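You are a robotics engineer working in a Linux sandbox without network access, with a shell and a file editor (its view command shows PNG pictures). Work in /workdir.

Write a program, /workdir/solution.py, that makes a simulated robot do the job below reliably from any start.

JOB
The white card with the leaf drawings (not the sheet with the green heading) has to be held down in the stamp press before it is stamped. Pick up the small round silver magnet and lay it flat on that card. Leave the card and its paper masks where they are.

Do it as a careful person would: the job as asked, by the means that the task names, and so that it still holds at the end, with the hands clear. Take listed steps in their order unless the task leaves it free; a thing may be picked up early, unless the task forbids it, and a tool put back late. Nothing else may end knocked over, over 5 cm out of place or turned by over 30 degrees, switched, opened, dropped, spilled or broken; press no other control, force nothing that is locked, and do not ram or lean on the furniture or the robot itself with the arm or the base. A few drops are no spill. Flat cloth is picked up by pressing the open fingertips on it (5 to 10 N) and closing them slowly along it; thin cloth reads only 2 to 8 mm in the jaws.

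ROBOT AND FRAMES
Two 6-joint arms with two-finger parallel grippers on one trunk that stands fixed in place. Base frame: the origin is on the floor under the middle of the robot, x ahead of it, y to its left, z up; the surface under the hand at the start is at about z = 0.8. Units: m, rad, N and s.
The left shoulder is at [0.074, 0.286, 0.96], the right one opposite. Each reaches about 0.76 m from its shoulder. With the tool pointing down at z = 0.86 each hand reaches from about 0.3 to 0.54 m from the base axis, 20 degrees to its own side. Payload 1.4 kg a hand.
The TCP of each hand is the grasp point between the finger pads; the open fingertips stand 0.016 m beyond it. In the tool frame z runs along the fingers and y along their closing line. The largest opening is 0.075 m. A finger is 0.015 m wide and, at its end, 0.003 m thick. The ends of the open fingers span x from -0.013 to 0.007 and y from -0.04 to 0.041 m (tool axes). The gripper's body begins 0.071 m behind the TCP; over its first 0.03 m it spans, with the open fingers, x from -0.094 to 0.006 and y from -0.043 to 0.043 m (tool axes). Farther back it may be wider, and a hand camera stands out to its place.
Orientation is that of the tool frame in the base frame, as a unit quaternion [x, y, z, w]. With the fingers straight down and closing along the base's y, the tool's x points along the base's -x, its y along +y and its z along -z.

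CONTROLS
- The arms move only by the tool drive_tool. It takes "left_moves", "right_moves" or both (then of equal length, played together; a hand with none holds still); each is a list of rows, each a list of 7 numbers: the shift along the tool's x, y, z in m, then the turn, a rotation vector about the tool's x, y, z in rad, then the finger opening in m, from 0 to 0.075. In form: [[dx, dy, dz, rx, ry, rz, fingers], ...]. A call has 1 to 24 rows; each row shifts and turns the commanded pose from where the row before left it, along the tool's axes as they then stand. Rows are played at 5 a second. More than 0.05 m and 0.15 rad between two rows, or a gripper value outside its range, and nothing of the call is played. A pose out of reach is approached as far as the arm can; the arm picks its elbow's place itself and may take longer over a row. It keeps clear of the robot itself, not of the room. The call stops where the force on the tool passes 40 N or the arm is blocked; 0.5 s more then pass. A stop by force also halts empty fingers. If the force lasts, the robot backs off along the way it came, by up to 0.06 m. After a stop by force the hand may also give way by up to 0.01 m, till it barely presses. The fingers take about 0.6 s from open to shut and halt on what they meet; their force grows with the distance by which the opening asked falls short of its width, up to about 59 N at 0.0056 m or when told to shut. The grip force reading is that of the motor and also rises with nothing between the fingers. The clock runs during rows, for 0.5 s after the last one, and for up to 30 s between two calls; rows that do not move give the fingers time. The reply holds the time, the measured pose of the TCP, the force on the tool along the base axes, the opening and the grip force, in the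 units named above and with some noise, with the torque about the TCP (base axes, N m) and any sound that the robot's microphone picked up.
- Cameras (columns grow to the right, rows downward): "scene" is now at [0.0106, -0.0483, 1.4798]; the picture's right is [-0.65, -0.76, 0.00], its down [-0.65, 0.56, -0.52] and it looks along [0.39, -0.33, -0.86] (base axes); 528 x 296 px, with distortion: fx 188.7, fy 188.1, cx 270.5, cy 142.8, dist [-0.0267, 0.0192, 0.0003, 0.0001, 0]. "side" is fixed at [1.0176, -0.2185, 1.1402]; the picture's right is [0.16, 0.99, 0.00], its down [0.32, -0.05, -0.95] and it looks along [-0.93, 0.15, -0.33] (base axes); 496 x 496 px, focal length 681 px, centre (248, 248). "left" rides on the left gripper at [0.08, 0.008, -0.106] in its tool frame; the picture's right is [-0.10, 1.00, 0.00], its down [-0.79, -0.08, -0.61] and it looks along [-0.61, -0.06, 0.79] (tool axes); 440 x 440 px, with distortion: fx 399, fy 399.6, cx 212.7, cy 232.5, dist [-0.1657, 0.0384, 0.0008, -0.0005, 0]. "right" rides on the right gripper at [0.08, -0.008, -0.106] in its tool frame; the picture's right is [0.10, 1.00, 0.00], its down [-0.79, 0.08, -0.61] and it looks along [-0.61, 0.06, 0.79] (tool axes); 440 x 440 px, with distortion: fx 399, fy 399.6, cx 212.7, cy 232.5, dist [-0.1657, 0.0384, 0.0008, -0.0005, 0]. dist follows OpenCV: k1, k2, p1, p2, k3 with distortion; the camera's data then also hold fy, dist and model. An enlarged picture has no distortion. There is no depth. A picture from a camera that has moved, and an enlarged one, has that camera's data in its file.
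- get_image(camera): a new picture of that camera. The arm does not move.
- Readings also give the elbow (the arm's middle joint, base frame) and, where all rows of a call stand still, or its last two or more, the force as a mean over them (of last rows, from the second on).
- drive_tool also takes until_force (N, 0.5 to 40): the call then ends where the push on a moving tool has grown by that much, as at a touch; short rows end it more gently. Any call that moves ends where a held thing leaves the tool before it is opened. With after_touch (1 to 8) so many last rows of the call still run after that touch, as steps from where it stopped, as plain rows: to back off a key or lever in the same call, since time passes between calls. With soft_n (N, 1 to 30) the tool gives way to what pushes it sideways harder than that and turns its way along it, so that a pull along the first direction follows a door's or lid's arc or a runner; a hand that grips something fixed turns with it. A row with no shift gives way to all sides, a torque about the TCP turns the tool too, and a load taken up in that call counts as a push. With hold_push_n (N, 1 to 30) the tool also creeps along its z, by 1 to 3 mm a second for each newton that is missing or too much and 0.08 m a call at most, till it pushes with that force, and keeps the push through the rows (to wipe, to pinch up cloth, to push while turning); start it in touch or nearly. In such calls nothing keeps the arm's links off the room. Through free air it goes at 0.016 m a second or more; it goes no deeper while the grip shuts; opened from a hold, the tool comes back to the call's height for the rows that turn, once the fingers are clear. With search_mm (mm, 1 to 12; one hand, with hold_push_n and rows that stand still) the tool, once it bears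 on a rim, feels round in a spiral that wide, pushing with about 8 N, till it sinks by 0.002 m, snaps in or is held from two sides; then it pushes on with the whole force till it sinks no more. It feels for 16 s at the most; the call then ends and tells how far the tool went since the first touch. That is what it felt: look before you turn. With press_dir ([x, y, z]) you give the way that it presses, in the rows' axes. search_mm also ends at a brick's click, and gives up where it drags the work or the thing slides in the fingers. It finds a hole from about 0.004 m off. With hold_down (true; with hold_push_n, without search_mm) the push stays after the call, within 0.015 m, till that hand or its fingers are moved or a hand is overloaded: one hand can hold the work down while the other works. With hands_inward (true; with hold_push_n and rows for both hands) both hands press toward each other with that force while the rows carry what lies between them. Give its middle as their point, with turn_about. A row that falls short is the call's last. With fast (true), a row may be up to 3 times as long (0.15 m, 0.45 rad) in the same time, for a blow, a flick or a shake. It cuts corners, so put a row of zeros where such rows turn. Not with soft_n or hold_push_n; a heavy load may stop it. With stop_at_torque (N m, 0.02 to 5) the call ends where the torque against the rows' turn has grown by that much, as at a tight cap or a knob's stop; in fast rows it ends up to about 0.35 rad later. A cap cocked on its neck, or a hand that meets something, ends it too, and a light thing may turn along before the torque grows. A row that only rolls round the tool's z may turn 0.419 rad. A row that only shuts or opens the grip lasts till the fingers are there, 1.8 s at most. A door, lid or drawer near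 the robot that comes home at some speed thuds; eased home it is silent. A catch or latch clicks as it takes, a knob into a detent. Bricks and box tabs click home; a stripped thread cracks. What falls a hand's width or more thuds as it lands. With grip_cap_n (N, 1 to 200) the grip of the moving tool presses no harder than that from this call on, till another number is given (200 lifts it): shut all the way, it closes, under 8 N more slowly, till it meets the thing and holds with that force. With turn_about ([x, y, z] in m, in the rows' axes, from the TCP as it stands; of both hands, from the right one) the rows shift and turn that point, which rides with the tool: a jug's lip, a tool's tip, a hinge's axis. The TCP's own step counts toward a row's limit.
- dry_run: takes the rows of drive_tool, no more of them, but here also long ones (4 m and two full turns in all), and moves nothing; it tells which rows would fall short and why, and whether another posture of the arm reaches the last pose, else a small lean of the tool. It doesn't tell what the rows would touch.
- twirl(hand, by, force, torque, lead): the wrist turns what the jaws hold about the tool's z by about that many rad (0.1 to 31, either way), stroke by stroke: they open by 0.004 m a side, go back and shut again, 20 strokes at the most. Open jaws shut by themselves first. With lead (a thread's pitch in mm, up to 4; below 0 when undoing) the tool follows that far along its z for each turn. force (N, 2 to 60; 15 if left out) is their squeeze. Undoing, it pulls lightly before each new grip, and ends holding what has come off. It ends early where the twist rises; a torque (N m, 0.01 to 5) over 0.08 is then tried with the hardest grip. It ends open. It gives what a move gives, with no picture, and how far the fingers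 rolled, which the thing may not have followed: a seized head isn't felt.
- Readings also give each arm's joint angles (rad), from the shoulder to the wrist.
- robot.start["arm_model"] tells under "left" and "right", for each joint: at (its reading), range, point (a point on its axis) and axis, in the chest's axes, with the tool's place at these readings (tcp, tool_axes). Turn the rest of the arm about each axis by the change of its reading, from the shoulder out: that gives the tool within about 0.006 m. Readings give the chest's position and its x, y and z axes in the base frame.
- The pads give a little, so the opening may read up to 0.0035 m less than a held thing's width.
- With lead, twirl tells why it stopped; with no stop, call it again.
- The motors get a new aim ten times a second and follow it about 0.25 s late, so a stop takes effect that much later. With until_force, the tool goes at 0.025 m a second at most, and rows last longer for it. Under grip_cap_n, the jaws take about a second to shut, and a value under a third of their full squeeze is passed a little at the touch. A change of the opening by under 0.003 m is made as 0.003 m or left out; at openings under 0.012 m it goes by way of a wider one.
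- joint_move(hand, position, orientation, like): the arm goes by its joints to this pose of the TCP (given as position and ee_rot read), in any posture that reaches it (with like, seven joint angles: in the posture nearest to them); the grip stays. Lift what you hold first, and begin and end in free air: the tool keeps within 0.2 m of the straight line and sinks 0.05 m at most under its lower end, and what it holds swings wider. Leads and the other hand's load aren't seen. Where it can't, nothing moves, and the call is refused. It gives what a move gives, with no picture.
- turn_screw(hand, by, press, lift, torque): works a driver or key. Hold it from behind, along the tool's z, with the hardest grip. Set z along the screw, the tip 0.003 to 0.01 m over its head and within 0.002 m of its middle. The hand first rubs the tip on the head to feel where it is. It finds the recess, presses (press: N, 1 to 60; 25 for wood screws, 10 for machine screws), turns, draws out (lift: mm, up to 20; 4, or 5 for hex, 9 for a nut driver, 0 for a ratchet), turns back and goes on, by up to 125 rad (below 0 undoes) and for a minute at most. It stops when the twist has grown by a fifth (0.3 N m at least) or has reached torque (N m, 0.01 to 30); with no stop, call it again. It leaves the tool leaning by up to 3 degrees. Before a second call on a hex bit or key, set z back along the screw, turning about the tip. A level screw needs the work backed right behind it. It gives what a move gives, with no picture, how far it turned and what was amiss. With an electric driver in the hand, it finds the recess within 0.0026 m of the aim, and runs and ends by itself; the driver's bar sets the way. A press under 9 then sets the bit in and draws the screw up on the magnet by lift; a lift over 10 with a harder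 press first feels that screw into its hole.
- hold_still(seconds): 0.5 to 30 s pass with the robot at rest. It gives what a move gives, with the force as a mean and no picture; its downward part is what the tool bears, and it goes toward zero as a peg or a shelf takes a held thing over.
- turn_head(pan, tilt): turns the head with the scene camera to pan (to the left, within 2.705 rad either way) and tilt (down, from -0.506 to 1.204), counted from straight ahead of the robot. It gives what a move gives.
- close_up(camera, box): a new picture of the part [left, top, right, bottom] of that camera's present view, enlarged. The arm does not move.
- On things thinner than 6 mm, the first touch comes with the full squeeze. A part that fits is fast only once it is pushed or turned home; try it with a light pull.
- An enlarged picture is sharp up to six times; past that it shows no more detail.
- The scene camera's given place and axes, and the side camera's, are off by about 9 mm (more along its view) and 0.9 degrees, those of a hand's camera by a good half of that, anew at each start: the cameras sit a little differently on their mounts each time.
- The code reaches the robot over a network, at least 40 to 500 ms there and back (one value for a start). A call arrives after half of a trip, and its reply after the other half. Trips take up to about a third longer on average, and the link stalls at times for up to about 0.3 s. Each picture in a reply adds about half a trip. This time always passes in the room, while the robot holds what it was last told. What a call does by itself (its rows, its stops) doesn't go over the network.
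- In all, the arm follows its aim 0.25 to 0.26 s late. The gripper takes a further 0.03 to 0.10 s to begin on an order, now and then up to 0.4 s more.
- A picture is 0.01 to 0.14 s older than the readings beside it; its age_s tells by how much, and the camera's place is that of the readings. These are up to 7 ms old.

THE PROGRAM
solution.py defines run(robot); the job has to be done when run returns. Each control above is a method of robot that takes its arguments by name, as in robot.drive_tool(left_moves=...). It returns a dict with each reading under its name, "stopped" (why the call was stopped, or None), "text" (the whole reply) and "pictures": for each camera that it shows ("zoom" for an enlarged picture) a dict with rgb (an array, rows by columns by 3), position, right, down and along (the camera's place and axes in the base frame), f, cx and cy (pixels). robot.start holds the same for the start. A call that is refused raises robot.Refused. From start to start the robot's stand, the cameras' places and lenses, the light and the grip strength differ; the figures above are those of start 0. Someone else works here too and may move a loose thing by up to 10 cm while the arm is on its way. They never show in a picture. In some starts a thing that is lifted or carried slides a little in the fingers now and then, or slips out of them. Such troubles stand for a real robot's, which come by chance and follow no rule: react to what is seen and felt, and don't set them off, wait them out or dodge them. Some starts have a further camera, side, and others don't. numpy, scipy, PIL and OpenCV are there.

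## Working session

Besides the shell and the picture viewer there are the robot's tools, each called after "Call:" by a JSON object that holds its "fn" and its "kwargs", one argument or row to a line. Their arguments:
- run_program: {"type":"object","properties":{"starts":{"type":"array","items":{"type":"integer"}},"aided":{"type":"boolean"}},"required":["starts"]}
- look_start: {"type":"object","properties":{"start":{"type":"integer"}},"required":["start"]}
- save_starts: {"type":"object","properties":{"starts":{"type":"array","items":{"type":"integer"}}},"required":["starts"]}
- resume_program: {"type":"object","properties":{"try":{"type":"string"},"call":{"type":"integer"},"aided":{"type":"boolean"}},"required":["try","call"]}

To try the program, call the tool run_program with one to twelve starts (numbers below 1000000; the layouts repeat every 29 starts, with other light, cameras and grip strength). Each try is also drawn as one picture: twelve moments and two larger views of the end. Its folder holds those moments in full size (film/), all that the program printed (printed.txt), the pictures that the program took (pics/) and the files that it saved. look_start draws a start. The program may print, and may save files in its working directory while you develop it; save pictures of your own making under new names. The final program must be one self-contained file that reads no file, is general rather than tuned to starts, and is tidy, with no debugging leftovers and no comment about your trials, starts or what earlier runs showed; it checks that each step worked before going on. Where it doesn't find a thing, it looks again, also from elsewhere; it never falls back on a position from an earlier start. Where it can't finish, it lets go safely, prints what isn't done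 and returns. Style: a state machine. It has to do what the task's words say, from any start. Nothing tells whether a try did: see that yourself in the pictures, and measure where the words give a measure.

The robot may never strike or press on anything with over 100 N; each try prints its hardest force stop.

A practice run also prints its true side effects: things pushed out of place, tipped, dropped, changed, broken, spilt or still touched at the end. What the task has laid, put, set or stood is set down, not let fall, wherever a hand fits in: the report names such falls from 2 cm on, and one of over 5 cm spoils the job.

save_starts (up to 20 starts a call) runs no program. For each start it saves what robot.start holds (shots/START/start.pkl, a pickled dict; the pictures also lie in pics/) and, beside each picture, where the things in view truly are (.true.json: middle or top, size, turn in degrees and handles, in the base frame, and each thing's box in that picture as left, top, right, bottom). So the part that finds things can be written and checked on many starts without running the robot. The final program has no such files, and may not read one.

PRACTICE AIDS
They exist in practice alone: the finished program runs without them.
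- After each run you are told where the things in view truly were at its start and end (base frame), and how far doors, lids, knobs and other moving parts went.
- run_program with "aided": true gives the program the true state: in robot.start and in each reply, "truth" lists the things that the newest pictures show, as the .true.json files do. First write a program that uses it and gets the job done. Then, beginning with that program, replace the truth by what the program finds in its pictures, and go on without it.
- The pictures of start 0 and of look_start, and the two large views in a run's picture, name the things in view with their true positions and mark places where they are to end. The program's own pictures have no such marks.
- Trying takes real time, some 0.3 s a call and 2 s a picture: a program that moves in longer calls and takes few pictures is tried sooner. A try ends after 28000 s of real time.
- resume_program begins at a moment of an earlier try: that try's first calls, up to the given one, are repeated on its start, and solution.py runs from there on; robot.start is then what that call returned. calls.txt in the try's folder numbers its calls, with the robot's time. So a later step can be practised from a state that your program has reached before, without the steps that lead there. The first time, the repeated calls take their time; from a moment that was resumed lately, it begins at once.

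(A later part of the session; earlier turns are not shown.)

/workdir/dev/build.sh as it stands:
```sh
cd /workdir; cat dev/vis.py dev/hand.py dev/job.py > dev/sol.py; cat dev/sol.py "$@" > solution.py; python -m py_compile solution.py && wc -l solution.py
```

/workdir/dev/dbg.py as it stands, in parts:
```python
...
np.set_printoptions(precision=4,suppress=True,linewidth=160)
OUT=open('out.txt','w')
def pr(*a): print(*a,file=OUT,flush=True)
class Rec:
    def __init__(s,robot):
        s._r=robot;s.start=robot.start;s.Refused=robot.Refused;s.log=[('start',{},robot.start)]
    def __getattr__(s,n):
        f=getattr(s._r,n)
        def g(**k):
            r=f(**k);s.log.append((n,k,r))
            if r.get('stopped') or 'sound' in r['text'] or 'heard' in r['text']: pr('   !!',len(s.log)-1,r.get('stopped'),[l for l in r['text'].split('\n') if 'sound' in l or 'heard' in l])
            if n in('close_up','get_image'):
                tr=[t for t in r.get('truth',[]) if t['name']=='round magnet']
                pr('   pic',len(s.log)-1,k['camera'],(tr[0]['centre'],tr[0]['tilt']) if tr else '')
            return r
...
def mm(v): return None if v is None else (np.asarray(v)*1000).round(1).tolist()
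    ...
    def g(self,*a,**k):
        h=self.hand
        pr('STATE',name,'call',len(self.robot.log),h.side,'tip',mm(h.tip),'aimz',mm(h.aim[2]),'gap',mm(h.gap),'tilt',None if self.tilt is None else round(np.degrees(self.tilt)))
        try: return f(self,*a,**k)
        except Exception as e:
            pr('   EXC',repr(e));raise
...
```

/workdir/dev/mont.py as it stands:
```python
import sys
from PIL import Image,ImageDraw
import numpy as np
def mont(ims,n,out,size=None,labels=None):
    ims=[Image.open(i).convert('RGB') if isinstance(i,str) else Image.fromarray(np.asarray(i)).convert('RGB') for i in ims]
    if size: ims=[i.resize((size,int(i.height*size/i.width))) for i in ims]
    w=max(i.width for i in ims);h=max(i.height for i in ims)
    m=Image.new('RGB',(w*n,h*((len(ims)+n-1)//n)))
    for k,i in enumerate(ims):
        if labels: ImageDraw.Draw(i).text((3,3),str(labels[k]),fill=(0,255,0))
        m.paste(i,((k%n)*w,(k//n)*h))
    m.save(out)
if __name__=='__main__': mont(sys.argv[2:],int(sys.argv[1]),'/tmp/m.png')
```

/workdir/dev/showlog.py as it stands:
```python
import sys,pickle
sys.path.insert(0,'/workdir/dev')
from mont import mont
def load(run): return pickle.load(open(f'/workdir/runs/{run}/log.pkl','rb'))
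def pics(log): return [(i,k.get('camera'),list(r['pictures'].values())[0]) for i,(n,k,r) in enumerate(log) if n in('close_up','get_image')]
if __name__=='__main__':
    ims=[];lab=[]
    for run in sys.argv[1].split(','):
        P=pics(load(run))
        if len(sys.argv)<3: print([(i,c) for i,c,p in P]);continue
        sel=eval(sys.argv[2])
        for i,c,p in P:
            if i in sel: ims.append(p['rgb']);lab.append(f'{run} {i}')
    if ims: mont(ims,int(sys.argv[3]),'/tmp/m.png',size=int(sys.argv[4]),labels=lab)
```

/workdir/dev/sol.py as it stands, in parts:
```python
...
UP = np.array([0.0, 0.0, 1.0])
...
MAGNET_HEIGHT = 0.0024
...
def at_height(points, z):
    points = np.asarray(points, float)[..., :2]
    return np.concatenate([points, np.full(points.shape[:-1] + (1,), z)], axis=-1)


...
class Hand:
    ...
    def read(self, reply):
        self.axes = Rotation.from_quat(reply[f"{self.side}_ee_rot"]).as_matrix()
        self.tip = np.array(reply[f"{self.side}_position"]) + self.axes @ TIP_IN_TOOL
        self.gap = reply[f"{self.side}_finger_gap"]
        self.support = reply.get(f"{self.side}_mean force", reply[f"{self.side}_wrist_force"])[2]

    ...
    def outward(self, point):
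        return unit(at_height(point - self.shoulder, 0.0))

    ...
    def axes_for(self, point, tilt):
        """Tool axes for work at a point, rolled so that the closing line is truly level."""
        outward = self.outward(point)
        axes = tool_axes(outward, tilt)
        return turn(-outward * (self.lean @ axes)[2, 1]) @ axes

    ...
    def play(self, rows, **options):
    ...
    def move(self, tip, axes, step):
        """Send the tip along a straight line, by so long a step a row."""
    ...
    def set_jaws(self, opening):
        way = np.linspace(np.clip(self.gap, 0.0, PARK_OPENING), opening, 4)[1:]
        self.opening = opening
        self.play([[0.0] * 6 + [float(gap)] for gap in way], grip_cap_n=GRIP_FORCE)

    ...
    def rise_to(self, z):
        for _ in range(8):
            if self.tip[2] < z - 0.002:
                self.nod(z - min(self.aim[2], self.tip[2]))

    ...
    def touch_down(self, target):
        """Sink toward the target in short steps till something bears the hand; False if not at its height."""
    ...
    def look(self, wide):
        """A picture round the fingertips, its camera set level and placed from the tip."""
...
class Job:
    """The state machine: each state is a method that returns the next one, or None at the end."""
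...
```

Call:
{"fn": "run_program", "kwargs": {
  "starts": [20,21,24,29,33],
  "aided": true
}}

```text
start 20: the program ran to its end; ended at 416 s after 315 calls; force stops 0; side effects: leaf card is still touched; mask acorn4 is still touched; picture: runs/010_start20/film.png
truly, at the start (base frame, m): round magnet middle [0.55, 0.05, 0.803], turned -90.0 degrees; leaf card middle [0.43, -0.065, 0.809], turned -90.0 degrees; clear press lid middle [0.43, -0.232, 0.811], turned to 180.6 degrees (shut 0.0, open 180.0); round acorn mask middle [0.409, -0.071, 0.808], turned -90.0 degrees; big acorn mask middle [0.376, -0.041, 0.808], turned -90.0 degrees; beech leaf mask middle [0.429, -0.094, 0.809], turned -90.0 degrees; slim acorn mask middle [0.399, -0.052, 0.808], turned -90.0 degrees; stamp press middle [0.43, -0.072, 0.808], turned -90.0 degrees; birch leaf mask middle [0.443, -0.055, 0.809], turned -90.0 degrees; maple leaf mask middle [0.474, -0.086, 0.809], turned -90.0 degrees; bent tweezers middle [0.577, -0.267, 0.81], turned 7.0 degrees; tweezers leg middle [0.573, -0.261, 0.807], turned to -0.0 degrees (shut 0.0, open 4.0); rust card base middle [0.565, 0.325, 0.8], turned -93.0 degrees; scrap dish middle [0.525, -0.415, 0.815], turned -90.0 degrees; bone folder middle [0.576, 0.412, 0.803], turned -2.0 degrees
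truly, at the end (base frame, m): round magnet middle [0.398, -0.03, 0.809], turned -107.0 degrees; leaf card middle [0.433, -0.066, 0.809], turned -90.0 degrees; big acorn mask middle [0.378, -0.042, 0.808], turned -90.0 degrees; slim acorn mask middle [0.401, -0.053, 0.808], turned -90.0 degrees; round acorn mask middle [0.411, -0.072, 0.808], turned -90.0 degrees; stamp press middle [0.43, -0.073, 0.808], turned -90.0 degrees; birch leaf mask middle [0.445, -0.056, 0.809], turned -90.0 degrees; beech leaf mask middle [0.432, -0.095, 0.809], turned -90.0 degrees; maple leaf mask middle [0.477, -0.086, 0.809], turned -90.0 degrees; clear press lid middle [0.43, -0.233, 0.811], turned to 180.6 degrees (shut 0.0, open 180.0); scrap dish middle [0.525, -0.415, 0.815], turned -90.0 degrees; tweezers leg middle [0.573, -0.261, 0.807], turned to -0.0 degrees (shut 0.0, open 4.0); bent tweezers middle [0.577, -0.267, 0.81], turned 7.0 degrees; black craft mat middle [0.714, -0.063, 0.801], turned -90.0 degrees; woodgrain stamp middle [0.62, -0.318, 0.804], turned -87.0 degrees; rust card base middle [0.565, 0.325, 0.8], turned -93.0 degrees
truly, parts that move: clear press lid turns from 0 (shut) to 180 (open) degrees: 180.6 at the start, 180.6 to 180.6 on the way, 180.6 at the end; tweezers leg turns from 0 (shut) to 4 (open) degrees: -0 at the start, -0 to -0 on the way, -0 at the end

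start 21: the program ran to its end; ended at 394 s after 262 calls; force stops 0; side effects: leaf card is still touched; round magnet was let fall 2 cm into its place; picture: runs/010_start21/film.png
truly, at the start (base frame, m): round magnet middle [0.55, 0.05, 0.803], turned -90.0 degrees; leaf card middle [0.43, -0.065, 0.809], turned -90.0 degrees; big acorn mask middle [0.376, -0.041, 0.808], turned -90.0 degrees; round acorn mask middle [0.409, -0.071, 0.808], turned -90.0 degrees; slim acorn mask middle [0.399, -0.052, 0.808], turned -90.0 degrees; beech leaf mask middle [0.429, -0.094, 0.809], turned -90.0 degrees; stamp press middle [0.43, -0.072, 0.808], turned -90.0 degrees; clear press lid middle [0.43, -0.232, 0.811], turned to 180.6 degrees (shut 0.0, open 180.0); birch leaf mask middle [0.443, -0.055, 0.809], turned -90.0 degrees; maple leaf mask middle [0.474, -0.086, 0.809], turned -90.0 degrees; tweezers leg middle [0.573, -0.261, 0.807], turned to -0.0 degrees (shut 0.0, open 4.0); scrap dish middle [0.525, -0.415, 0.815], turned -90.0 degrees; rust card base middle [0.565, 0.325, 0.8], turned -93.0 degrees; woodgrain stamp middle [0.62, -0.318, 0.804], turned -87.0 degrees; bone folder middle [0.576, 0.412, 0.803], turned -2.0 degrees; black craft mat middle [0.713, -0.063, 0.801], turned -90.0 degrees
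truly, at the end (base frame, m): round magnet middle [0.414, -0.025, 0.81], turned -104.0 degrees; leaf card middle [0.43, -0.067, 0.808], turned -90.0 degrees; slim acorn mask middle [0.399, -0.053, 0.808], turned -90.0 degrees; big acorn mask middle [0.376, -0.042, 0.808], turned -90.0 degrees; birch leaf mask middle [0.443, -0.057, 0.809], turned -90.0 degrees; round acorn mask middle [0.409, -0.073, 0.808], turned -90.0 degrees; stamp press middle [0.43, -0.073, 0.808], turned -90.0 degrees; beech leaf mask middle [0.429, -0.096, 0.809], turned -90.0 degrees; maple leaf mask middle [0.474, -0.087, 0.809], turned -90.0 degrees; clear press lid middle [0.43, -0.232, 0.811], turned to 180.6 degrees (shut 0.0, open 180.0); scrap dish middle [0.525, -0.415, 0.815], turned -90.0 degrees; tweezers leg middle [0.573, -0.261, 0.807], turned to -0.0 degrees (shut 0.0, open 4.0); bent tweezers middle [0.577, -0.267, 0.81], turned 7.0 degrees; black craft mat middle [0.714, -0.063, 0.801], turned -90.0 degrees; woodgrain stamp middle [0.62, -0.318, 0.804], turned -87.0 degrees; rust card base middle [0.565, 0.325, 0.8], turned -93.0 degrees
truly, parts that move: clear press lid turns from 0 (shut) to 180 (open) degrees: 180.6 at the start, 180.6 to 180.6 on the way, 180.6 at the end; tweezers leg turns from 0 (shut) to 4 (open) degrees: -0 at the start, -0 to -0 on the way, -0 at the end

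start 24: the program did not end by itself; ended at 17450 s after 11593 calls; force stops 0; side effects: none; picture: runs/010_start24/film.png
truly, at the start (base frame, m): round magnet middle [0.55, 0.05, 0.803], turned -90.0 degrees; leaf card middle [0.43, -0.065, 0.809], turned -90.0 degrees; big acorn mask middle [0.376, -0.041, 0.808], turned -90.0 degrees; slim acorn mask middle [0.399, -0.052, 0.808], turned -90.0 degrees; round acorn mask middle [0.409, -0.071, 0.808], turned -90.0 degrees; beech leaf mask middle [0.429, -0.094, 0.809], turned -90.0 degrees; stamp press middle [0.43, -0.072, 0.808], turned -90.0 degrees; birch leaf mask middle [0.443, -0.055, 0.809], turned -90.0 degrees; maple leaf mask middle [0.474, -0.086, 0.809], turned -90.0 degrees; clear press lid middle [0.43, -0.232, 0.811], turned to 180.6 degrees (shut 0.0, open 180.0); rust card base middle [0.565, 0.325, 0.8], turned -93.0 degrees; bone folder middle [0.576, 0.412, 0.803], turned -2.0 degrees
truly, at the end (base frame, m): round magnet middle [0.551, 0.006, 0.811], turned -94.0 degrees; leaf card middle [0.501, -0.021, 0.809], turned -106.0 degrees; slim acorn mask middle [0.475, 0.0, 0.81], turned -106.0 degrees; big acorn mask middle [0.456, 0.017, 0.81], turned -106.0 degrees; round acorn mask middle [0.479, -0.021, 0.81], turned -106.0 degrees; stamp press middle [0.493, -0.028, 0.809], turned -106.0 degrees; birch leaf mask middle [0.516, -0.015, 0.81], turned -106.0 degrees; beech leaf mask middle [0.492, -0.049, 0.81], turned -106.0 degrees; maple leaf mask middle [0.538, -0.053, 0.81], turned -106.0 degrees; clear press lid middle [0.45, -0.181, 0.808], turned to 183.0 degrees (shut 0.0, open 180.0); black craft mat middle [0.714, -0.063, 0.801], turned -90.0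 degrees; rust card base middle [0.565, 0.325, 0.8], turned -93.0 degrees; bone folder middle [0.576, 0.412, 0.803], turned -2.0 degrees; scoring board middle [0.58, 0.505, 0.805], turned -90.0 degrees; orange ink pad lid middle [0.788, -0.005, 0.815], turned -99.0 degrees; orange ink pad middle [0.788, -0.005, 0.809], turned -99.0 degrees
truly, parts that move: clear press lid turns from 0 (shut) to 180 (open) degrees: 180.6 at the start, 180.6 to 183 on the way, 183 at the end; tweezers leg turns from 0 (shut) to 4 (open) degrees: -0 at the start, -0 to -0 on the way, -0 at the end

start 29: the program ran to its end; ended at 396 s after 315 calls; force stops 0; side effects: leaf card is still touched; picture: runs/010_start29/film.png
truly, at the start (base frame, m): round magnet middle [0.55, -0.05, 0.803], turned -90.0 degrees; leaf card middle [0.43, -0.165, 0.809], turned -90.0 degrees; big acorn mask middle [0.376, -0.141, 0.808], turned -90.0 degrees; round acorn mask middle [0.409, -0.171, 0.808], turned -90.0 degrees; slim acorn mask middle [0.399, -0.152, 0.808], turned -90.0 degrees; beech leaf mask middle [0.429, -0.194, 0.809], turned -90.0 degrees; stamp press middle [0.43, -0.172, 0.808], turned -90.0 degrees; birch leaf mask middle [0.443, -0.155, 0.809], turned -90.0 degrees; clear press lid middle [0.43, -0.332, 0.811], turned to 180.6 degrees (shut 0.0, open 180.0); maple leaf mask middle [0.474, -0.186, 0.809], turned -90.0 degrees; rust card base middle [0.565, 0.225, 0.8], turned -93.0 degrees; scrap dish middle [0.525, -0.515, 0.815], turned -90.0 degrees; woodgrain stamp middle [0.62, -0.418, 0.804], turned -87.0 degrees; bone folder middle [0.576, 0.312, 0.803], turned -2.0 degrees; black craft mat middle [0.713, -0.163, 0.801], turned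 -90.0 degrees
truly, at the end (base frame, m): round magnet middle [0.415, -0.136, 0.81], turned -93.0 degrees; leaf card middle [0.434, -0.168, 0.809], turned -90.0 degrees; slim acorn mask middle [0.403, -0.154, 0.808], turned -90.0 degrees; big acorn mask middle [0.38, -0.143, 0.808], turned -90.0 degrees; round acorn mask middle [0.412, -0.174, 0.808], turned -90.0 degrees; stamp press middle [0.428, -0.174, 0.808], turned -90.0 degrees; birch leaf mask middle [0.447, -0.158, 0.809], turned -90.0 degrees; beech leaf mask middle [0.433, -0.197, 0.809], turned -90.0 degrees; maple leaf mask middle [0.477, -0.189, 0.809], turned -90.0 degrees; clear press lid middle [0.428, -0.334, 0.811], turned to 180.6 degrees (shut 0.0, open 180.0); white card offcut middle [0.525, 0.525, 0.8], turned -111.0 degrees; black craft mat middle [0.714, -0.163, 0.801], turned -90.0 degrees; scoring board middle [0.58, 0.405, 0.805], turned -90.0 degrees; brown card offcut middle [0.55, 0.565, 0.8], turned -76.0 degrees; bone folder middle [0.576, 0.312, 0.803], turned -2.0 degrees; woodgrain stamp middle [0.62, -0.418, 0.804], turned -87.0 degrees
truly, parts that move: clear press lid turns from 0 (shut) to 180 (open) degrees: 180.6 at the start, 180.6 to 180.6 on the way, 180.6 at the end; embossing folder flap turns from 0 (shut) to 108 (open) degrees: -0 at the start, -0 to -0 on the way, -0 at the end; tweezers leg turns from 0 (shut) to 4 (open) degrees: -0 at the start, -0 to -0 on the way, -0 at the end

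start 33: the program ran to its end; ended at 438 s after 271 calls; force stops 0; side effects: leaf card is still touched; picture: runs/010_start33/film.png
truly, at the start (base frame, m): round magnet middle [0.55, 0.1, 0.803], turned -90.0 degrees; leaf card middle [0.43, -0.015, 0.809], turned -90.0 degrees; clear press lid middle [0.43, -0.182, 0.811], turned to 180.6 degrees (shut 0.0, open 180.0); round acorn mask middle [0.409, -0.021, 0.808], turned -90.0 degrees; beech leaf mask middle [0.429, -0.044, 0.809], turned -90.0 degrees; big acorn mask middle [0.376, 0.009, 0.808], turned -90.0 degrees; slim acorn mask middle [0.399, -0.002, 0.808], turned -90.0 degrees; stamp press middle [0.43, -0.022, 0.808], turned -90.0 degrees; birch leaf mask middle [0.443, -0.005, 0.809], turned -90.0 degrees; maple leaf mask middle [0.474, -0.036, 0.809], turned -90.0 degrees; bent tweezers middle [0.577, -0.217, 0.81], turned 7.0 degrees; tweezers leg middle [0.573, -0.211, 0.807], turned to -0.0 degrees (shut 0.0, open 4.0); scrap dish middle [0.525, -0.365, 0.815], turned -90.0 degrees; rust card base middle [0.565, 0.375, 0.8], turned -93.0 degrees; small acorn mask middle [0.662, -0.033, 0.802], turned -115.0 degrees; black craft mat middle [0.713, -0.013, 0.801], turned -90.0 degrees
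truly, at the end (base frame, m): round magnet middle [0.404, 0.012, 0.81], turned -117.0 degrees; leaf card middle [0.431, -0.019, 0.808], turned -92.0 degrees; big acorn mask middle [0.378, 0.007, 0.808], turned -92.0 degrees; slim acorn mask middle [0.401, -0.005, 0.808], turned -92.0 degrees; round acorn mask middle [0.41, -0.025, 0.808], turned -92.0 degrees; stamp press middle [0.432, -0.024, 0.808], turned -91.0 degrees; birch leaf mask middle [0.444, -0.01, 0.809], turned -92.0 degrees; beech leaf mask middle [0.43, -0.048, 0.809], turned -92.0 degrees; maple leaf mask middle [0.475, -0.041, 0.809], turned -92.0 degrees; clear press lid middle [0.43, -0.183, 0.811], turned to 180.6 degrees (shut 0.0, open 180.0); scrap dish middle [0.525, -0.365, 0.815], turned -90.0 degrees; tweezers leg middle [0.573, -0.211, 0.807], turned to -0.0 degrees (shut 0.0, open 4.0); bent tweezers middle [0.577, -0.218, 0.81], turned 7.0 degrees; black craft mat middle [0.714, -0.013, 0.801], turned -90.0 degrees; woodgrain stamp middle [0.62, -0.268, 0.804], turned -87.0 degrees; orange ink pad lid middle [0.788, 0.045, 0.815], turned -99.0 degrees
truly, parts that move: clear press lid turns from 0 (shut) to 180 (open) degrees: 180.6 at the start, 180.6 to 180.6 on the way, 180.6 at the end; tweezers leg turns from 0 (shut) to 4 (open) degrees: -0 at the start, -0 to -0 on the way, -0 at the end
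```

```bash
cd /workdir; python - <<'E'
import glob,collections,numpy as np
D=collections.defaultdict(list)
for f in glob.glob('runs/010_*/out.txt'):
    L=[l.split() for l in open(f) if l.startswith('RES')]
    print(f,collections.Counter(l[1] for l in L))
    for l in L:
        if l[1].isdigit(): D[l[1],l[2]].append([float(x) for x in l[3:]])
for k,v in D.items():
    v=np.array(v);print(k,len(v),'lost',v[:,0].sum(),'card',np.sort(v[:,1])[::-1][:10],'mean %.2f'%v[:,1].mean(),'rel %.2f'%v[:,2].mean(),'mag',np.sort(v[:,3])[::-1][:5],'f %.1f'%v[:,5].mean())
E
```

```text
runs/010_start21/out.txt Counter({'early': 1, 'lift-lost': 1})
runs/010_start20/out.txt Counter({'12': 1, 'lift-lost': 1})
runs/010_start33/out.txt Counter({'12': 1, 'lift-lost': 1})
runs/010_start24/out.txt Counter()
runs/010_start29/out.txt Counter({'12': 1, '4': 1, 'lift-lost': 1})
('12', 'step') 3 lost 0.0 card [2.8 1.  0. ] mean 1.27 rel 0.00 mag [2.5 2.3 0.4] f 4.1
('4', 'step') 1 lost 0.0 card [2.2] mean 2.20 rel 0.00 mag [4.8] f 3.5
```

```bash
cd /workdir && python - <<'E'
s=open('dev/dbg.py').read()
s=s.replace("""        def g(**k):
            r=f(**k)""","""        def g(**k):
            s.n+=1
            if s.n>CALL_LIMIT: raise SystemExit('call limit')
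            r=f(**k)""").replace("s._r=robot;","s.n=0;s._r=robot;").replace("OUT=open","CALL_LIMIT=500\nOUT=open")
open('dev/dbg.py','w').write(s)
E
du -sh runs/010_start24; ls runs/010_start24 | head; grep -c STATE runs/010_start24/out.txt; grep STATE runs/010_start24/out.txt | awk '{print $2}' | sort | uniq -c;  grep STATE runs/010_start24/out.txt | awk '{printf "%s ", substr($2,1,6)}' | cut -c1-900; echo; sed -n '/STATE approach/,$p' runs/010_start24/out.txt | grep -v swing | head -70 | cut -c1-150
```

```text
1.7G	runs/010_start24
calls.txt
film
film.png
out.txt
pics
printed.txt
solution.py
4913
   1795 approach
      2 calibrate
      1 carry
    427 choose_hand
    427 clear_view
   1361 descend
      6 grasp
      6 recover
    427 seek_card
    427 seek_magnet
     34 straddle
clear_ seek_c seek_m choose calibr approa descen stradd grasp carry recove clear_ seek_c seek_m choose calibr approa clear_ seek_c seek_m choose approa clear_ seek_c seek_m choose approa clear_ seek_c seek_m choose approa clear_ seek_c seek_m choose approa clear_ seek_c seek_m choose approa clear_ seek_c seek_m choose approa clear_ seek_c seek_m choose approa clear_ seek_c seek_m choose approa clear_ seek_c seek_m choose approa clear_ seek_c seek_m choose approa clear_ seek_c seek_m choose approa clear_ seek_c seek_m choose approa clear_ seek_c seek_m choose approa clear_ seek_c seek_m choose approa clear_ seek_c seek_m choose approa clear_ seek_c seek_m choose approa clear_ seek_c seek_m choose approa clear_ seek_c seek_m choose approa clear_ seek_c seek_m choose approa clear_ seek_c seek_m choose approa clear_ seek_c seek_m choose approa clear_ seek_c seek_m choose approa clear_ seek_c

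STATE approach call 13 left tip [274.3, 416.8, 891.5] aimz 891.0 gap 65.0 tilt 27
   pic 14 left ([0.55, 0.05, 0.803], 0)
    find_lean [ 0.56 -1.51  0.  ]
    look tip [534.4, 54.8, 856.3]
    find_discs [([553.8, 48.0, 803.4], 9.2, 0.82), ([531.4, 19.6, 803.4], 7.0, 0.53)]
    find_magnet [549.5, 50.3, 807.4]
STATE descend call 15 left tip [534.4, 54.8, 856.3] aimz 851.0 gap 33.8 tilt 26
   pic 16 left ([0.55, 0.05, 0.803], 0)
    look tip [546.2, 50.5, 818.1]
    find_discs [([549.3, 52.9, 807.4], 8.7, 0.85), ([566.3, 24.8, 807.4], 7.9, 0.45)]
    find_magnet [551.5, 51.7, 805.8]
STATE straddle call 17 left tip [546.2, 50.5, 818.1] aimz 815.4 gap 33.8 tilt 26
   pic 32 left ([0.55, 0.05, 0.803], 0)
    look tip [552.4, 51.4, 802.5]
    find_discs [([551.2, 51.2, 804.9], 8.8, 0.88), ([568.1, 46.5, 804.9], 9.4, 0.33)]
    find_magnet [551.6, 51.0, 804.7]
STATE grasp call 33 left tip [552.4, 51.4, 802.5] aimz 787.1 gap 33.8 tilt 26
    set_jaws gap 17.9 tip [553.2, 51.9, 802.5]
STATE carry call 36 left tip [558.6, 48.8, 828.3] aimz 839.6 gap 17.9 tilt 26
   !! 36 stopped in row 14 (left hand): the held thing left the tool; the commanded pose is now the measured one []
   EXC Halted('stopped in row 14 (left hand): the held thing left the tool; the commanded pose is now the measured one')
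STATE recover call 37 left tip [451.0, -17.8, 831.9] aimz 831.9 gap 0.0 tilt 26
STATE clear_view call 37 left tip [451.0, -17.8, 831.9] aimz 831.9 gap 0.0 tilt 26
STATE seek_card call 39 left tip [277.9, 418.3, 891.1] aimz 891.0 gap 65.0 tilt 26
   pic 40 scene ([0.466, -0.006, 0.813], 15)
    find_card [430.3, -71.7, 809.0]
   pic 41 scene ([0.466, -0.006, 0.813], 15)
    find_spot [415.3, -39.7, 809.0]
STATE seek_magnet call 42 left tip [277.9, 418.3, 891.1] aimz 891.0 gap 65.0 tilt 26
   pic 42 scene ([0.466, -0.006, 0.813], 15)
    find_discs [([473.9, -13.9, 803.4], 8.5, 0.72)]
   pic 43 scene ([0.466, -0.006, 0.813], 15)
    find_discs [([474.0, -13.8, 803.4], 8.4, 0.68), ([347.3, -125.1, 803.4], 9.6, 0.39)]
   pic 44 scene ([0.466, -0.006, 0.813], 15)
    find_discs [([530.2, 201.4, 803.4], 7.6, 0.47)]
   pic 45 scene ([0.466, -0.006, 0.813], 15)
    find_discs [([483.9, 294.4, 803.4], 8.1, 0.13), ([481.9, 284.1, 803.4], 9.5, 0.12)]
   pic 46 scene ([0.466, -0.006, 0.813], 15)
    find_discs [([613.3, -355.3, 803.4], 7.5, 0.51), ([638.0, -294.0, 803.4], 8.7, 0.33)]
   pic 47 scene ([0.466, -0.006, 0.813], 15)
    find_discs [([347.2, -125.3, 803.4], 9.3, 0.41), ([418.0, -188.9, 803.4], 8.8, 0.37)]
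STATE choose_hand call 48 left tip [277.9, 418.3, 891.1] aimz 891.0 gap 65.0 tilt 26
STATE calibrate call 48 right tip [276.6, -419.8, 890.3] aimz 891.0 gap 65.0 tilt 25
   pic 48 right ([0.466, -0.006, 0.813], 15)
    find_tip [-1.9, -14.7, 131.0]
STATE approach call 49 right tip [276.6, -419.8, 890.3] aimz 891.0 gap 65.0 tilt 25
   pic 50 right ([0.466, -0.006, 0.813], 15)
    find_lean [ 1.   -2.99  0.  ]
    look tip [456.3, -25.9, 853.0]
    find_discs [([505.3, 73.3, 803.4], 7.1, 0.47), ([518.7, 98.2, 803.4], 7.1, 0.47)]
    find_magnet None
STATE clear_view call 51 right tip [456.3, -25.9, 853.0] aimz 852.5 gap 33.8 tilt 25
STATE seek_card call 53 right tip [276.8, -418.9, 891.1] aimz 891.0 gap 65.0 tilt 25
   pic 54 scene ([0.466, -0.006, 0.813], 15)
    find_card [430.3, -71.7, 809.0]
   pic 55 scene ([0.466, -0.006, 0.813], 15)
    find_spot [415.3, -39.7, 809.0]
STATE seek_magnet call 56 right tip [276.8, -418.9, 891.1] aimz 891.0 gap 65.0 tilt 25
   pic 56 scene ([0.466, -0.006, 0.813], 15)
    find_discs [([474.0, -13.8, 803.4], 8.4, 0.69), ([347.6, -125.3, 803.4], 9.5, 0.42)]
   pic 57 scene ([0.466, -0.006, 0.813], 15)
    find_discs [([473.9, -13.9, 803.4], 8.5, 0.72), ([527.1, 36.0, 803.4], 7.6, 0.32)]
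   pic 58 scene ([0.466, -0.006, 0.813], 15)
    find_discs [([347.4, -125.6, 803.4], 9.1, 0.42), ([418.7, -189.5, 803.4], 8.2, 0.38)]
   pic 59 scene ([0.466, -0.006, 0.813], 15)
    find_discs [([703.8, -179.7, 803.4], 7.6, 0.5), ([638.0, -294.1, 803.4], 8.7, 0.33)]
   pic 60 scene ([0.466, -0.006, 0.813], 15)
    find_discs [([483.8, 293.8, 803.4], 8.3, 0.17), ([477.8, 185.5, 803.4], 7.8, 0.14)]
   pic 61 scene ([0.466, -0.006, 0.813], 15)
    find_discs [([530.2, 201.4, 803.4], 7.5, 0.5)]
```

```bash
cd /workdir && sed -n '/RES 12/,$p' runs/010_start20/out.txt | head -90 | cut -c1-140 | grep -v 'look tip'
```

```text
RES 12 step 0 1.0 0.0 2.3 816.9 3.93
    swing z 22.3 -> [392.2, -40.7, 819.4] lag -7.7 f -1.9
    swing z 7.5 -> [392.5, -41.7, 827.4] lag -7.2 f -2.0
    set_jaws gap 29.8 tip [392.8, -41.9, 827.7]
   pic 81 left ([0.395, -0.03, 0.809], 1)
    find_discs [([395.3, -45.5, 819.3], 9.5, 1.0), ([419.8, -31.6, 819.3], 7.3, 0.23)]
    find_magnet [390.6, -39.7, 825.7]
STATE straddle call 82 left tip [392.8, -41.9, 827.7] aimz 834.6 gap 29.8 tilt 27
    swing z 5.1 -> [393.6, -42.5, 830.1] lag -9.6 f -2.1
    swing z 2.6 -> [394.1, -43.4, 832.9] lag -9.4 f -1.7
    swing out -1.9 -> [393.8, -43.8, 833.3] lag -8.4 f -1.4
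    swing out -1.9 -> [391.4, -41.4, 833.2] lag -8.0 f -1.1
    swing z -3.0 -> [391.5, -41.3, 833.2] lag -5.0 f -0.2
    swing z -3.0 -> [390.4, -39.6, 831.9] lag -3.2 f -1.0
    swing out 2.1 -> [391.8, -41.1, 833.4] lag -2.4 f -0.8
    swing z -3.0 -> [393.3, -42.2, 833.3] lag 0.5 f 0.9
    swing z -3.0 -> [392.5, -41.6, 832.9] lag 3.1 f 0.3
    swing z -3.0 -> [393.2, -42.6, 832.9] lag 6.1 f 2.0
    swing z -3.0 -> [391.4, -40.3, 825.5] lag 1.8 f 0.6
    swing z -3.0 -> [390.3, -40.4, 823.5] lag 2.7 f 0.8
    swing z -3.0 -> [390.5, -39.5, 820.8] lag 3.0 f 1.3
    swing z -3.0 -> [390.0, -39.6, 818.4] lag 3.6 f 1.5
    swing z -3.0 -> [389.8, -39.5, 817.4] lag 5.6 f 1.6
    swing z -3.0 -> [389.8, -39.5, 817.3] lag 8.5 f 2.6
    swing z -3.0 -> [390.3, -39.0, 817.1] lag 11.3 f 3.8
    swing z 21.1 -> [390.6, -39.3, 818.9] lag -8.2 f -1.4
    swing z 8.0 -> [392.3, -41.2, 828.3] lag -6.9 f -1.1
    set_jaws gap 29.8 tip [392.3, -41.2, 828.3]
   pic 102 left ([0.395, -0.03, 0.809], 1)
    find_discs [([390.8, -39.2, 825.7], 8.8, 1.0), ([392.8, -9.6, 825.7], 7.4, 0.23)]
    find_magnet [390.9, -39.3, 825.5]
STATE straddle call 103 left tip [392.3, -41.2, 828.3] aimz 835.1 gap 29.8 tilt 27
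    swing z 4.3 -> [392.4, -41.5, 832.1] lag -7.3 f -1.2
    swing z -3.0 -> [391.9, -41.4, 832.9] lag -3.6 f 0.0
    swing z -3.0 -> [392.6, -41.0, 832.8] lag -0.6 f -0.6
    swing z -3.0 -> [392.4, -40.7, 831.9] lag 1.4 f 1.1
    swing z -3.0 -> [392.4, -40.6, 830.1] lag 2.6 f 0.8
    swing z -3.0 -> [392.1, -40.1, 827.5] lag 3.0 f 1.1
    swing z -3.0 -> [391.5, -39.3, 824.0] lag 2.6 f 1.1
    swing z -3.0 -> [390.5, -38.6, 819.7] lag 1.2 f 1.3
    swing z -3.0 -> [390.2, -38.6, 818.0] lag 2.5 f 1.1
    swing z -3.0 -> [389.8, -38.6, 817.5] lag 5.0 f 2.1
    swing z -3.0 -> [389.6, -38.8, 817.2] lag 7.7 f 3.1
   pic 114 left ([0.395, -0.03, 0.809], 1)
    find_discs [([393.4, -43.2, 819.6], 8.9, 0.99), ([395.4, -14.2, 819.6], 8.2, 0.21)]
    find_magnet [393.0, -42.8, 820.0]
    swing z 17.5 -> [390.5, -38.7, 818.8] lag -8.3 f -1.9
    swing z 8.2 -> [393.1, -40.6, 826.1] lag -9.1 f -2.0
    set_jaws gap 29.8 tip [393.1, -40.6, 826.2]
   pic 118 left ([0.395, -0.03, 0.809], 1)
    find_discs [([395.9, -44.4, 819.6], 9.2, 1.0), ([386.1, -11.8, 819.6], 8.2, 0.2)]
    find_magnet [392.8, -40.7, 823.7]
STATE straddle call 119 left tip [393.1, -40.6, 826.2] aimz 835.2 gap 29.8 tilt 27
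    swing z 4.4 -> [394.3, -42.4, 831.0] lag -8.6 f -2.1
    swing z -3.0 -> [393.9, -42.6, 830.7] lag -5.9 f 0.0
    swing z -3.0 -> [392.6, -41.3, 829.6] lag -4.1 f -0.1
    swing out 1.7 -> [393.7, -41.7, 829.8] lag -4.3 f -0.6
    swing z -3.0 -> [394.8, -42.9, 829.9] lag -1.2 f 0.2
    swing z -3.0 -> [394.6, -41.9, 829.2] lag 1.1 f 0.3
    swing z -3.0 -> [393.8, -42.0, 826.7] lag 1.6 f 0.7
    swing z -3.0 -> [393.0, -41.7, 822.7] lag 0.6 f 0.6
    swing z -3.0 -> [393.0, -40.9, 820.9] lag 1.8 f 1.0
    swing z -3.0 -> [392.5, -40.2, 817.9] lag 1.8 f 1.1
    swing z -3.0 -> [392.4, -40.2, 817.8] lag 4.7 f 1.6
    swing z -3.0 -> [392.6, -39.9, 817.4] lag 7.2 f 2.4
    swing z -3.0 -> [391.9, -40.2, 817.3] lag 10.1 f 4.7
   pic 132 left ([0.395, -0.03, 0.809], 1)
    find_discs [([393.6, -42.8, 819.7], 8.9, 0.99), ([394.3, -63.4, 819.7], 7.5, 0.25)]
    find_magnet [393.0, -42.1, 820.4]
    swing z 19.8 -> [393.2, -40.2, 818.7] lag -8.4 f -1.8
    swing z 8.2 -> [394.8, -42.3, 825.7] lag -9.6 f -2.0
    set_jaws gap 29.8 tip [394.8, -42.3, 825.8]
   pic 136 left ([0.395, -0.03, 0.809], 1)
    find_discs [([395.9, -44.5, 819.7], 9.4, 1.0), ([419.5, -30.3, 819.7], 7.1, 0.23)]
    find_magnet [391.8, -39.5, 825.2]
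STATE straddle call 137 left tip [394.8, -42.3, 825.8] aimz 835.3 gap 29.8 tilt 27
    swing z 6.4 -> [395.1, -43.4, 831.6] lag -10.2 f -2.4
    swing out -2.2 -> [395.1, -42.8, 833.9] lag -7.2 f -1.0
    swing out -1.4 -> [392.9, -40.4, 833.0] lag -7.7 f -1.0
    swing out 1.1 -> [392.9, -40.2, 833.0] lag -8.0 f -1.4
    swing out 1.2 -> [395.1, -42.5, 833.8] lag -7.6 f -0.9
    swing out -1.2 -> [393.4, -40.8, 832.0] lag -9.0 f -1.3
    swing z -3.0 -> [391.8, -40.6, 831.8] lag -6.2 f -0.5
    swing out 1.4 -> [392.3, -40.2, 831.7] lag -6.7 f -0.9
```

```bash
cd /workdir && ls runs/010_start24/pics | head -50 | tr '\n' ' '; ls runs/010_start24/pics | wc -l; grep '   pic' runs/010_start24/out.txt | awk '{k=$4$5$6$7; if(k!=p && k!="") print; p=k}' | head -40 | tr '\n' ';'; python - <<'E'
import sys;sys.path.insert(0,'dev')
from showlog import *
import glob,numpy as np,cv2
from PIL import Image
fs=sorted(glob.glob('runs/010_start24/pics/*.png'),key=lambda f:int(f.split('/')[-1].split('_')[0]))
fs=[f for f in fs if 'zoom' in f]
L=load('010_start20')
g=lambda i:L[i][2]['pictures']['zoom']['rgb']
def crop(a): return cv2.resize(a[130:350,110:330],(440,440),interpolation=cv2.INTER_CUBIC)
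mont([fs[13],fs[21],crop(g(81)),crop(g(114)),crop(g(136)),crop(np.array(Image.open(fs[11])))],3,'/tmp/m.png',size=440)
E
```

```text
000_left.json 000_left.png 000_right.json 000_right.png 000_scene.json 000_scene.png 000_side.json 000_side.png 005_zoom.json 005_zoom.png 006_zoom.json 006_zoom.png 007_zoom.json 007_zoom.png 008_zoom.json 008_zoom.png 009_zoom.json 009_zoom.png 010_zoom.json 010_zoom.png 012_zoom.json 012_zoom.png 013_zoom.json 013_zoom.png 014_zoom.json 014_zoom.png 017_zoom.json 017_zoom.png 019_zoom.json 019_zoom.png 039_zoom.json 039_zoom.png 050_zoom.json 050_zoom.png 051_zoom.json 051_zoom.png 052_zoom.json 052_zoom.png 053_zoom.json 053_zoom.png 054_zoom.json 054_zoom.png 055_zoom.json 055_zoom.png 057_zoom.json 057_zoom.png 058_zoom.json 058_zoom.png 059_zoom.json 059_zoom.png 13180
   pic 4 scene ([0.55, 0.05, 0.803], 0);   pic 40 scene ([0.466, -0.006, 0.813], 15);   pic 1586 right ([0.467, -0.003, 0.815], 35);   pic 1588 right ([0.468, -0.002, 0.813], 2);   pic 1646 scene ([0.469, -0.007, 0.813], 1);   pic 1703 scene ([0.46, -0.015, 0.812], 11);   pic 2027 right ([0.46, -0.015, 0.812], 10);   pic 5815 right ([0.478, -0.009, 0.812], 10);   pic 5817 right ([0.473, -0.01, 0.812], 10);   pic 5819 right ([0.485, -0.005, 0.812], 10);   pic 5821 right ([0.481, -0.006, 0.812], 10);   pic 5827 right ([0.496, -0.004, 0.812], 10);   pic 5829 right ([0.494, -0.004, 0.812], 10);   pic 5831 right ([0.502, -0.002, 0.813], 10);   pic 5833 right ([0.5, -0.002, 0.812], 10);   pic 5835 right ([0.509, 0.001, 0.813], 10);   pic 5837 right ([0.507, 0.001, 0.813], 10);   pic 5839 right ([0.514, 0.004, 0.813], 10);   pic 5841 right ([0.512, 0.004, 0.813], 10);   pic 5843 right ([0.515, 0.005, 0.813], 10);   pic 5847 right ([0.519, 0.007, 0.813], 10);   pic 5849 right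 ([0.518, 0.007, 0.813], 10);   pic 5851 right ([0.524, 0.009, 0.813], 10);   pic 5853 right ([0.523, 0.009, 0.813], 10);   pic 5855 right ([0.524, 0.01, 0.813], 10);   pic 5859 right ([0.529, 0.012, 0.813], 10);   pic 5861 right ([0.528, 0.012, 0.813], 10);   pic 5863 right ([0.531, 0.014, 0.814], 10);   pic 5865 right ([0.531, 0.014, 0.813], 10);   pic 5867 right ([0.537, 0.017, 0.814], 10);   pic 5869 right ([0.537, 0.017, 0.813], 10);   pic 5871 right ([0.538, 0.017, 0.813], 10);   pic 5875 right ([0.542, 0.019, 0.813], 10);   pic 5879 right ([0.547, 0.021, 0.813], 10);   pic 5881 right ([0.546, 0.021, 0.812], 10);   pic 5966 left ([0.545, 0.021, 0.812], 10);   pic 6014 left ([0.545, 0.022, 0.812], 10);   pic 6132 left ([0.544, 0.022, 0.812], 10);   pic 6346 left ([0.544, 0.023, 0.812], 10);   pic 6383 left ([0.543, 0.023, 0.812], 10);
```

View /tmp/m.png

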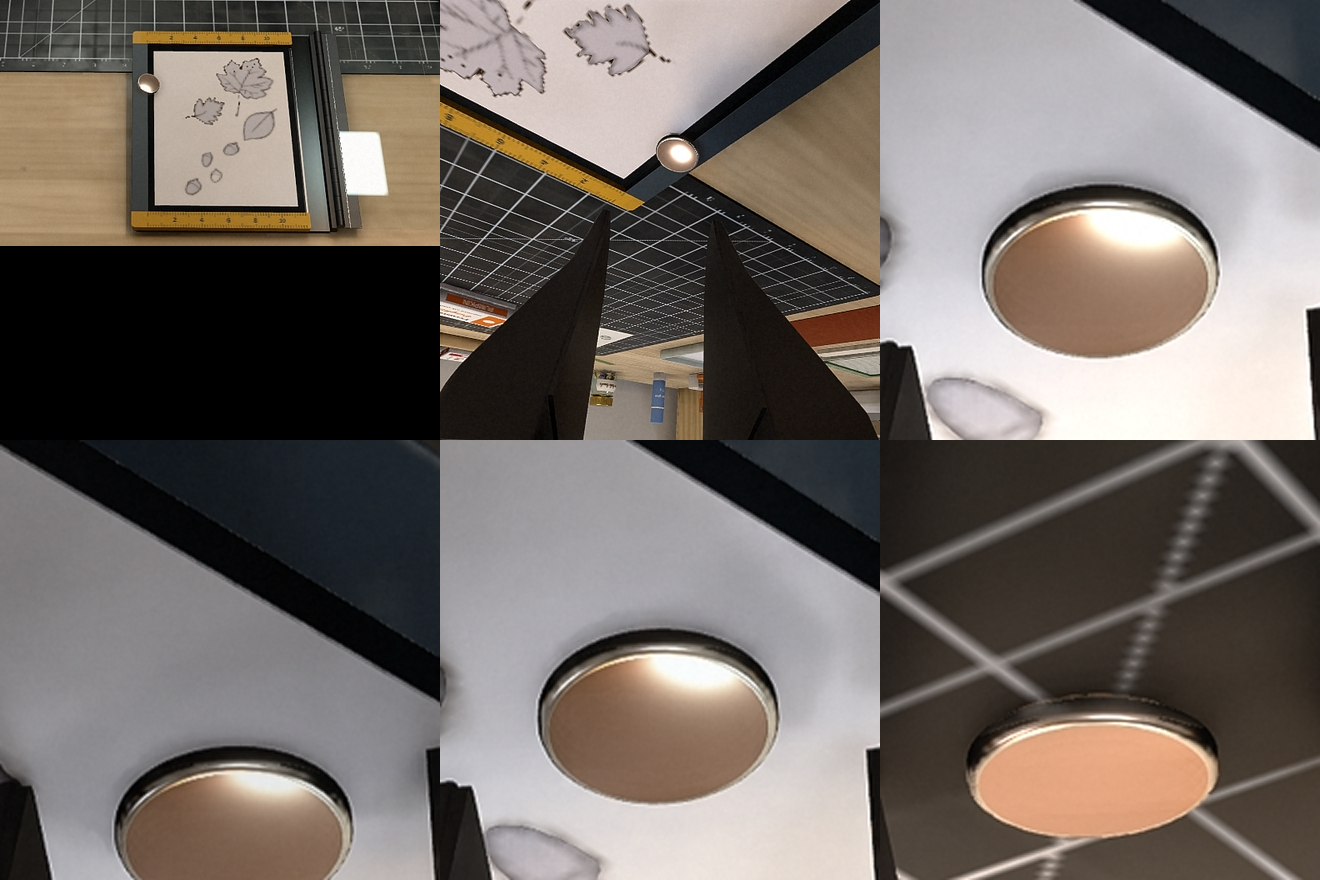

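```bash
cd /workdir && mkdir -p keep24 && python - <<'E'
import glob,os,shutil
fs=glob.glob('runs/010_start24/pics/*')
for f in fs:
    n=int(f.split('/')[-1].split('_')[0])
    if n<100 or 1900<n<2900: shutil.move(f,'keep24/')
shutil.rmtree('runs/010_start24/pics')
E
cat > dev/exp7.py <<'E'
CALL_LIMIT=380
def _run(robot):
    job=Job(robot);state=job.clear_view
    def T(n):
        for e in robot.log[::-1]:
            t=[t for t in e[2]['truth'] if t['name']==n]
            if t: return np.array(t[0]['centre']),t[0]['tilt']
    for cycle in range(6):
        for _ in range(20):
            if state==job.carry or state is None: break
            try: state=state()
            except Halted: pr('RES lost at lift');state=job.recover
        if state!=job.carry: return
        hand=job.hand;force=[12,30,6][cycle%3];t0=robot.log[-1][2]['t']
        s=np.sign(hand.shoulder[1]);out=[]
        try:
            hand.play([],grip_cap_n=force)
            for k in range(8):
                p=np.array([.53,s*.19,hand.aim[2]]) if k%2==0 else np.array([.55,s*.06,hand.aim[2]])
                hand.move(p,hand.axes_for(p,job.tilt),.01)
                m,tl=T('round magnet');d=(m-hand.tip)*1000
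                if k%2: out.append((round(d@hand.outward(p)),round(d[2]),tl,mm(hand.gap)))
                if k in(0,7): hand.look(wide=False)
            hand.move(at_height(p,job.ground+.012),hand.aim_axes,.005)
            pr('RES ok',force,out);out=None
            hand.touch_down(at_height(p,job.ground));hand.set_jaws(.027)
            job.magnet=hand.tip+UP*MAGNET_HEIGHT;hand.rise_to(job.ground+.02);state=job.approach
        except Halted as e:
            pr('RES lost',force,'after %.0f s'%(robot.log[-1][2]['t']-t0),k,str(e)[:18],out,mm(hand.tip),T('round magnet'));state=job.recover
E
bash dev/build.sh dev/dbg.py dev/exp7.py
```

```text
710 solution.py
```

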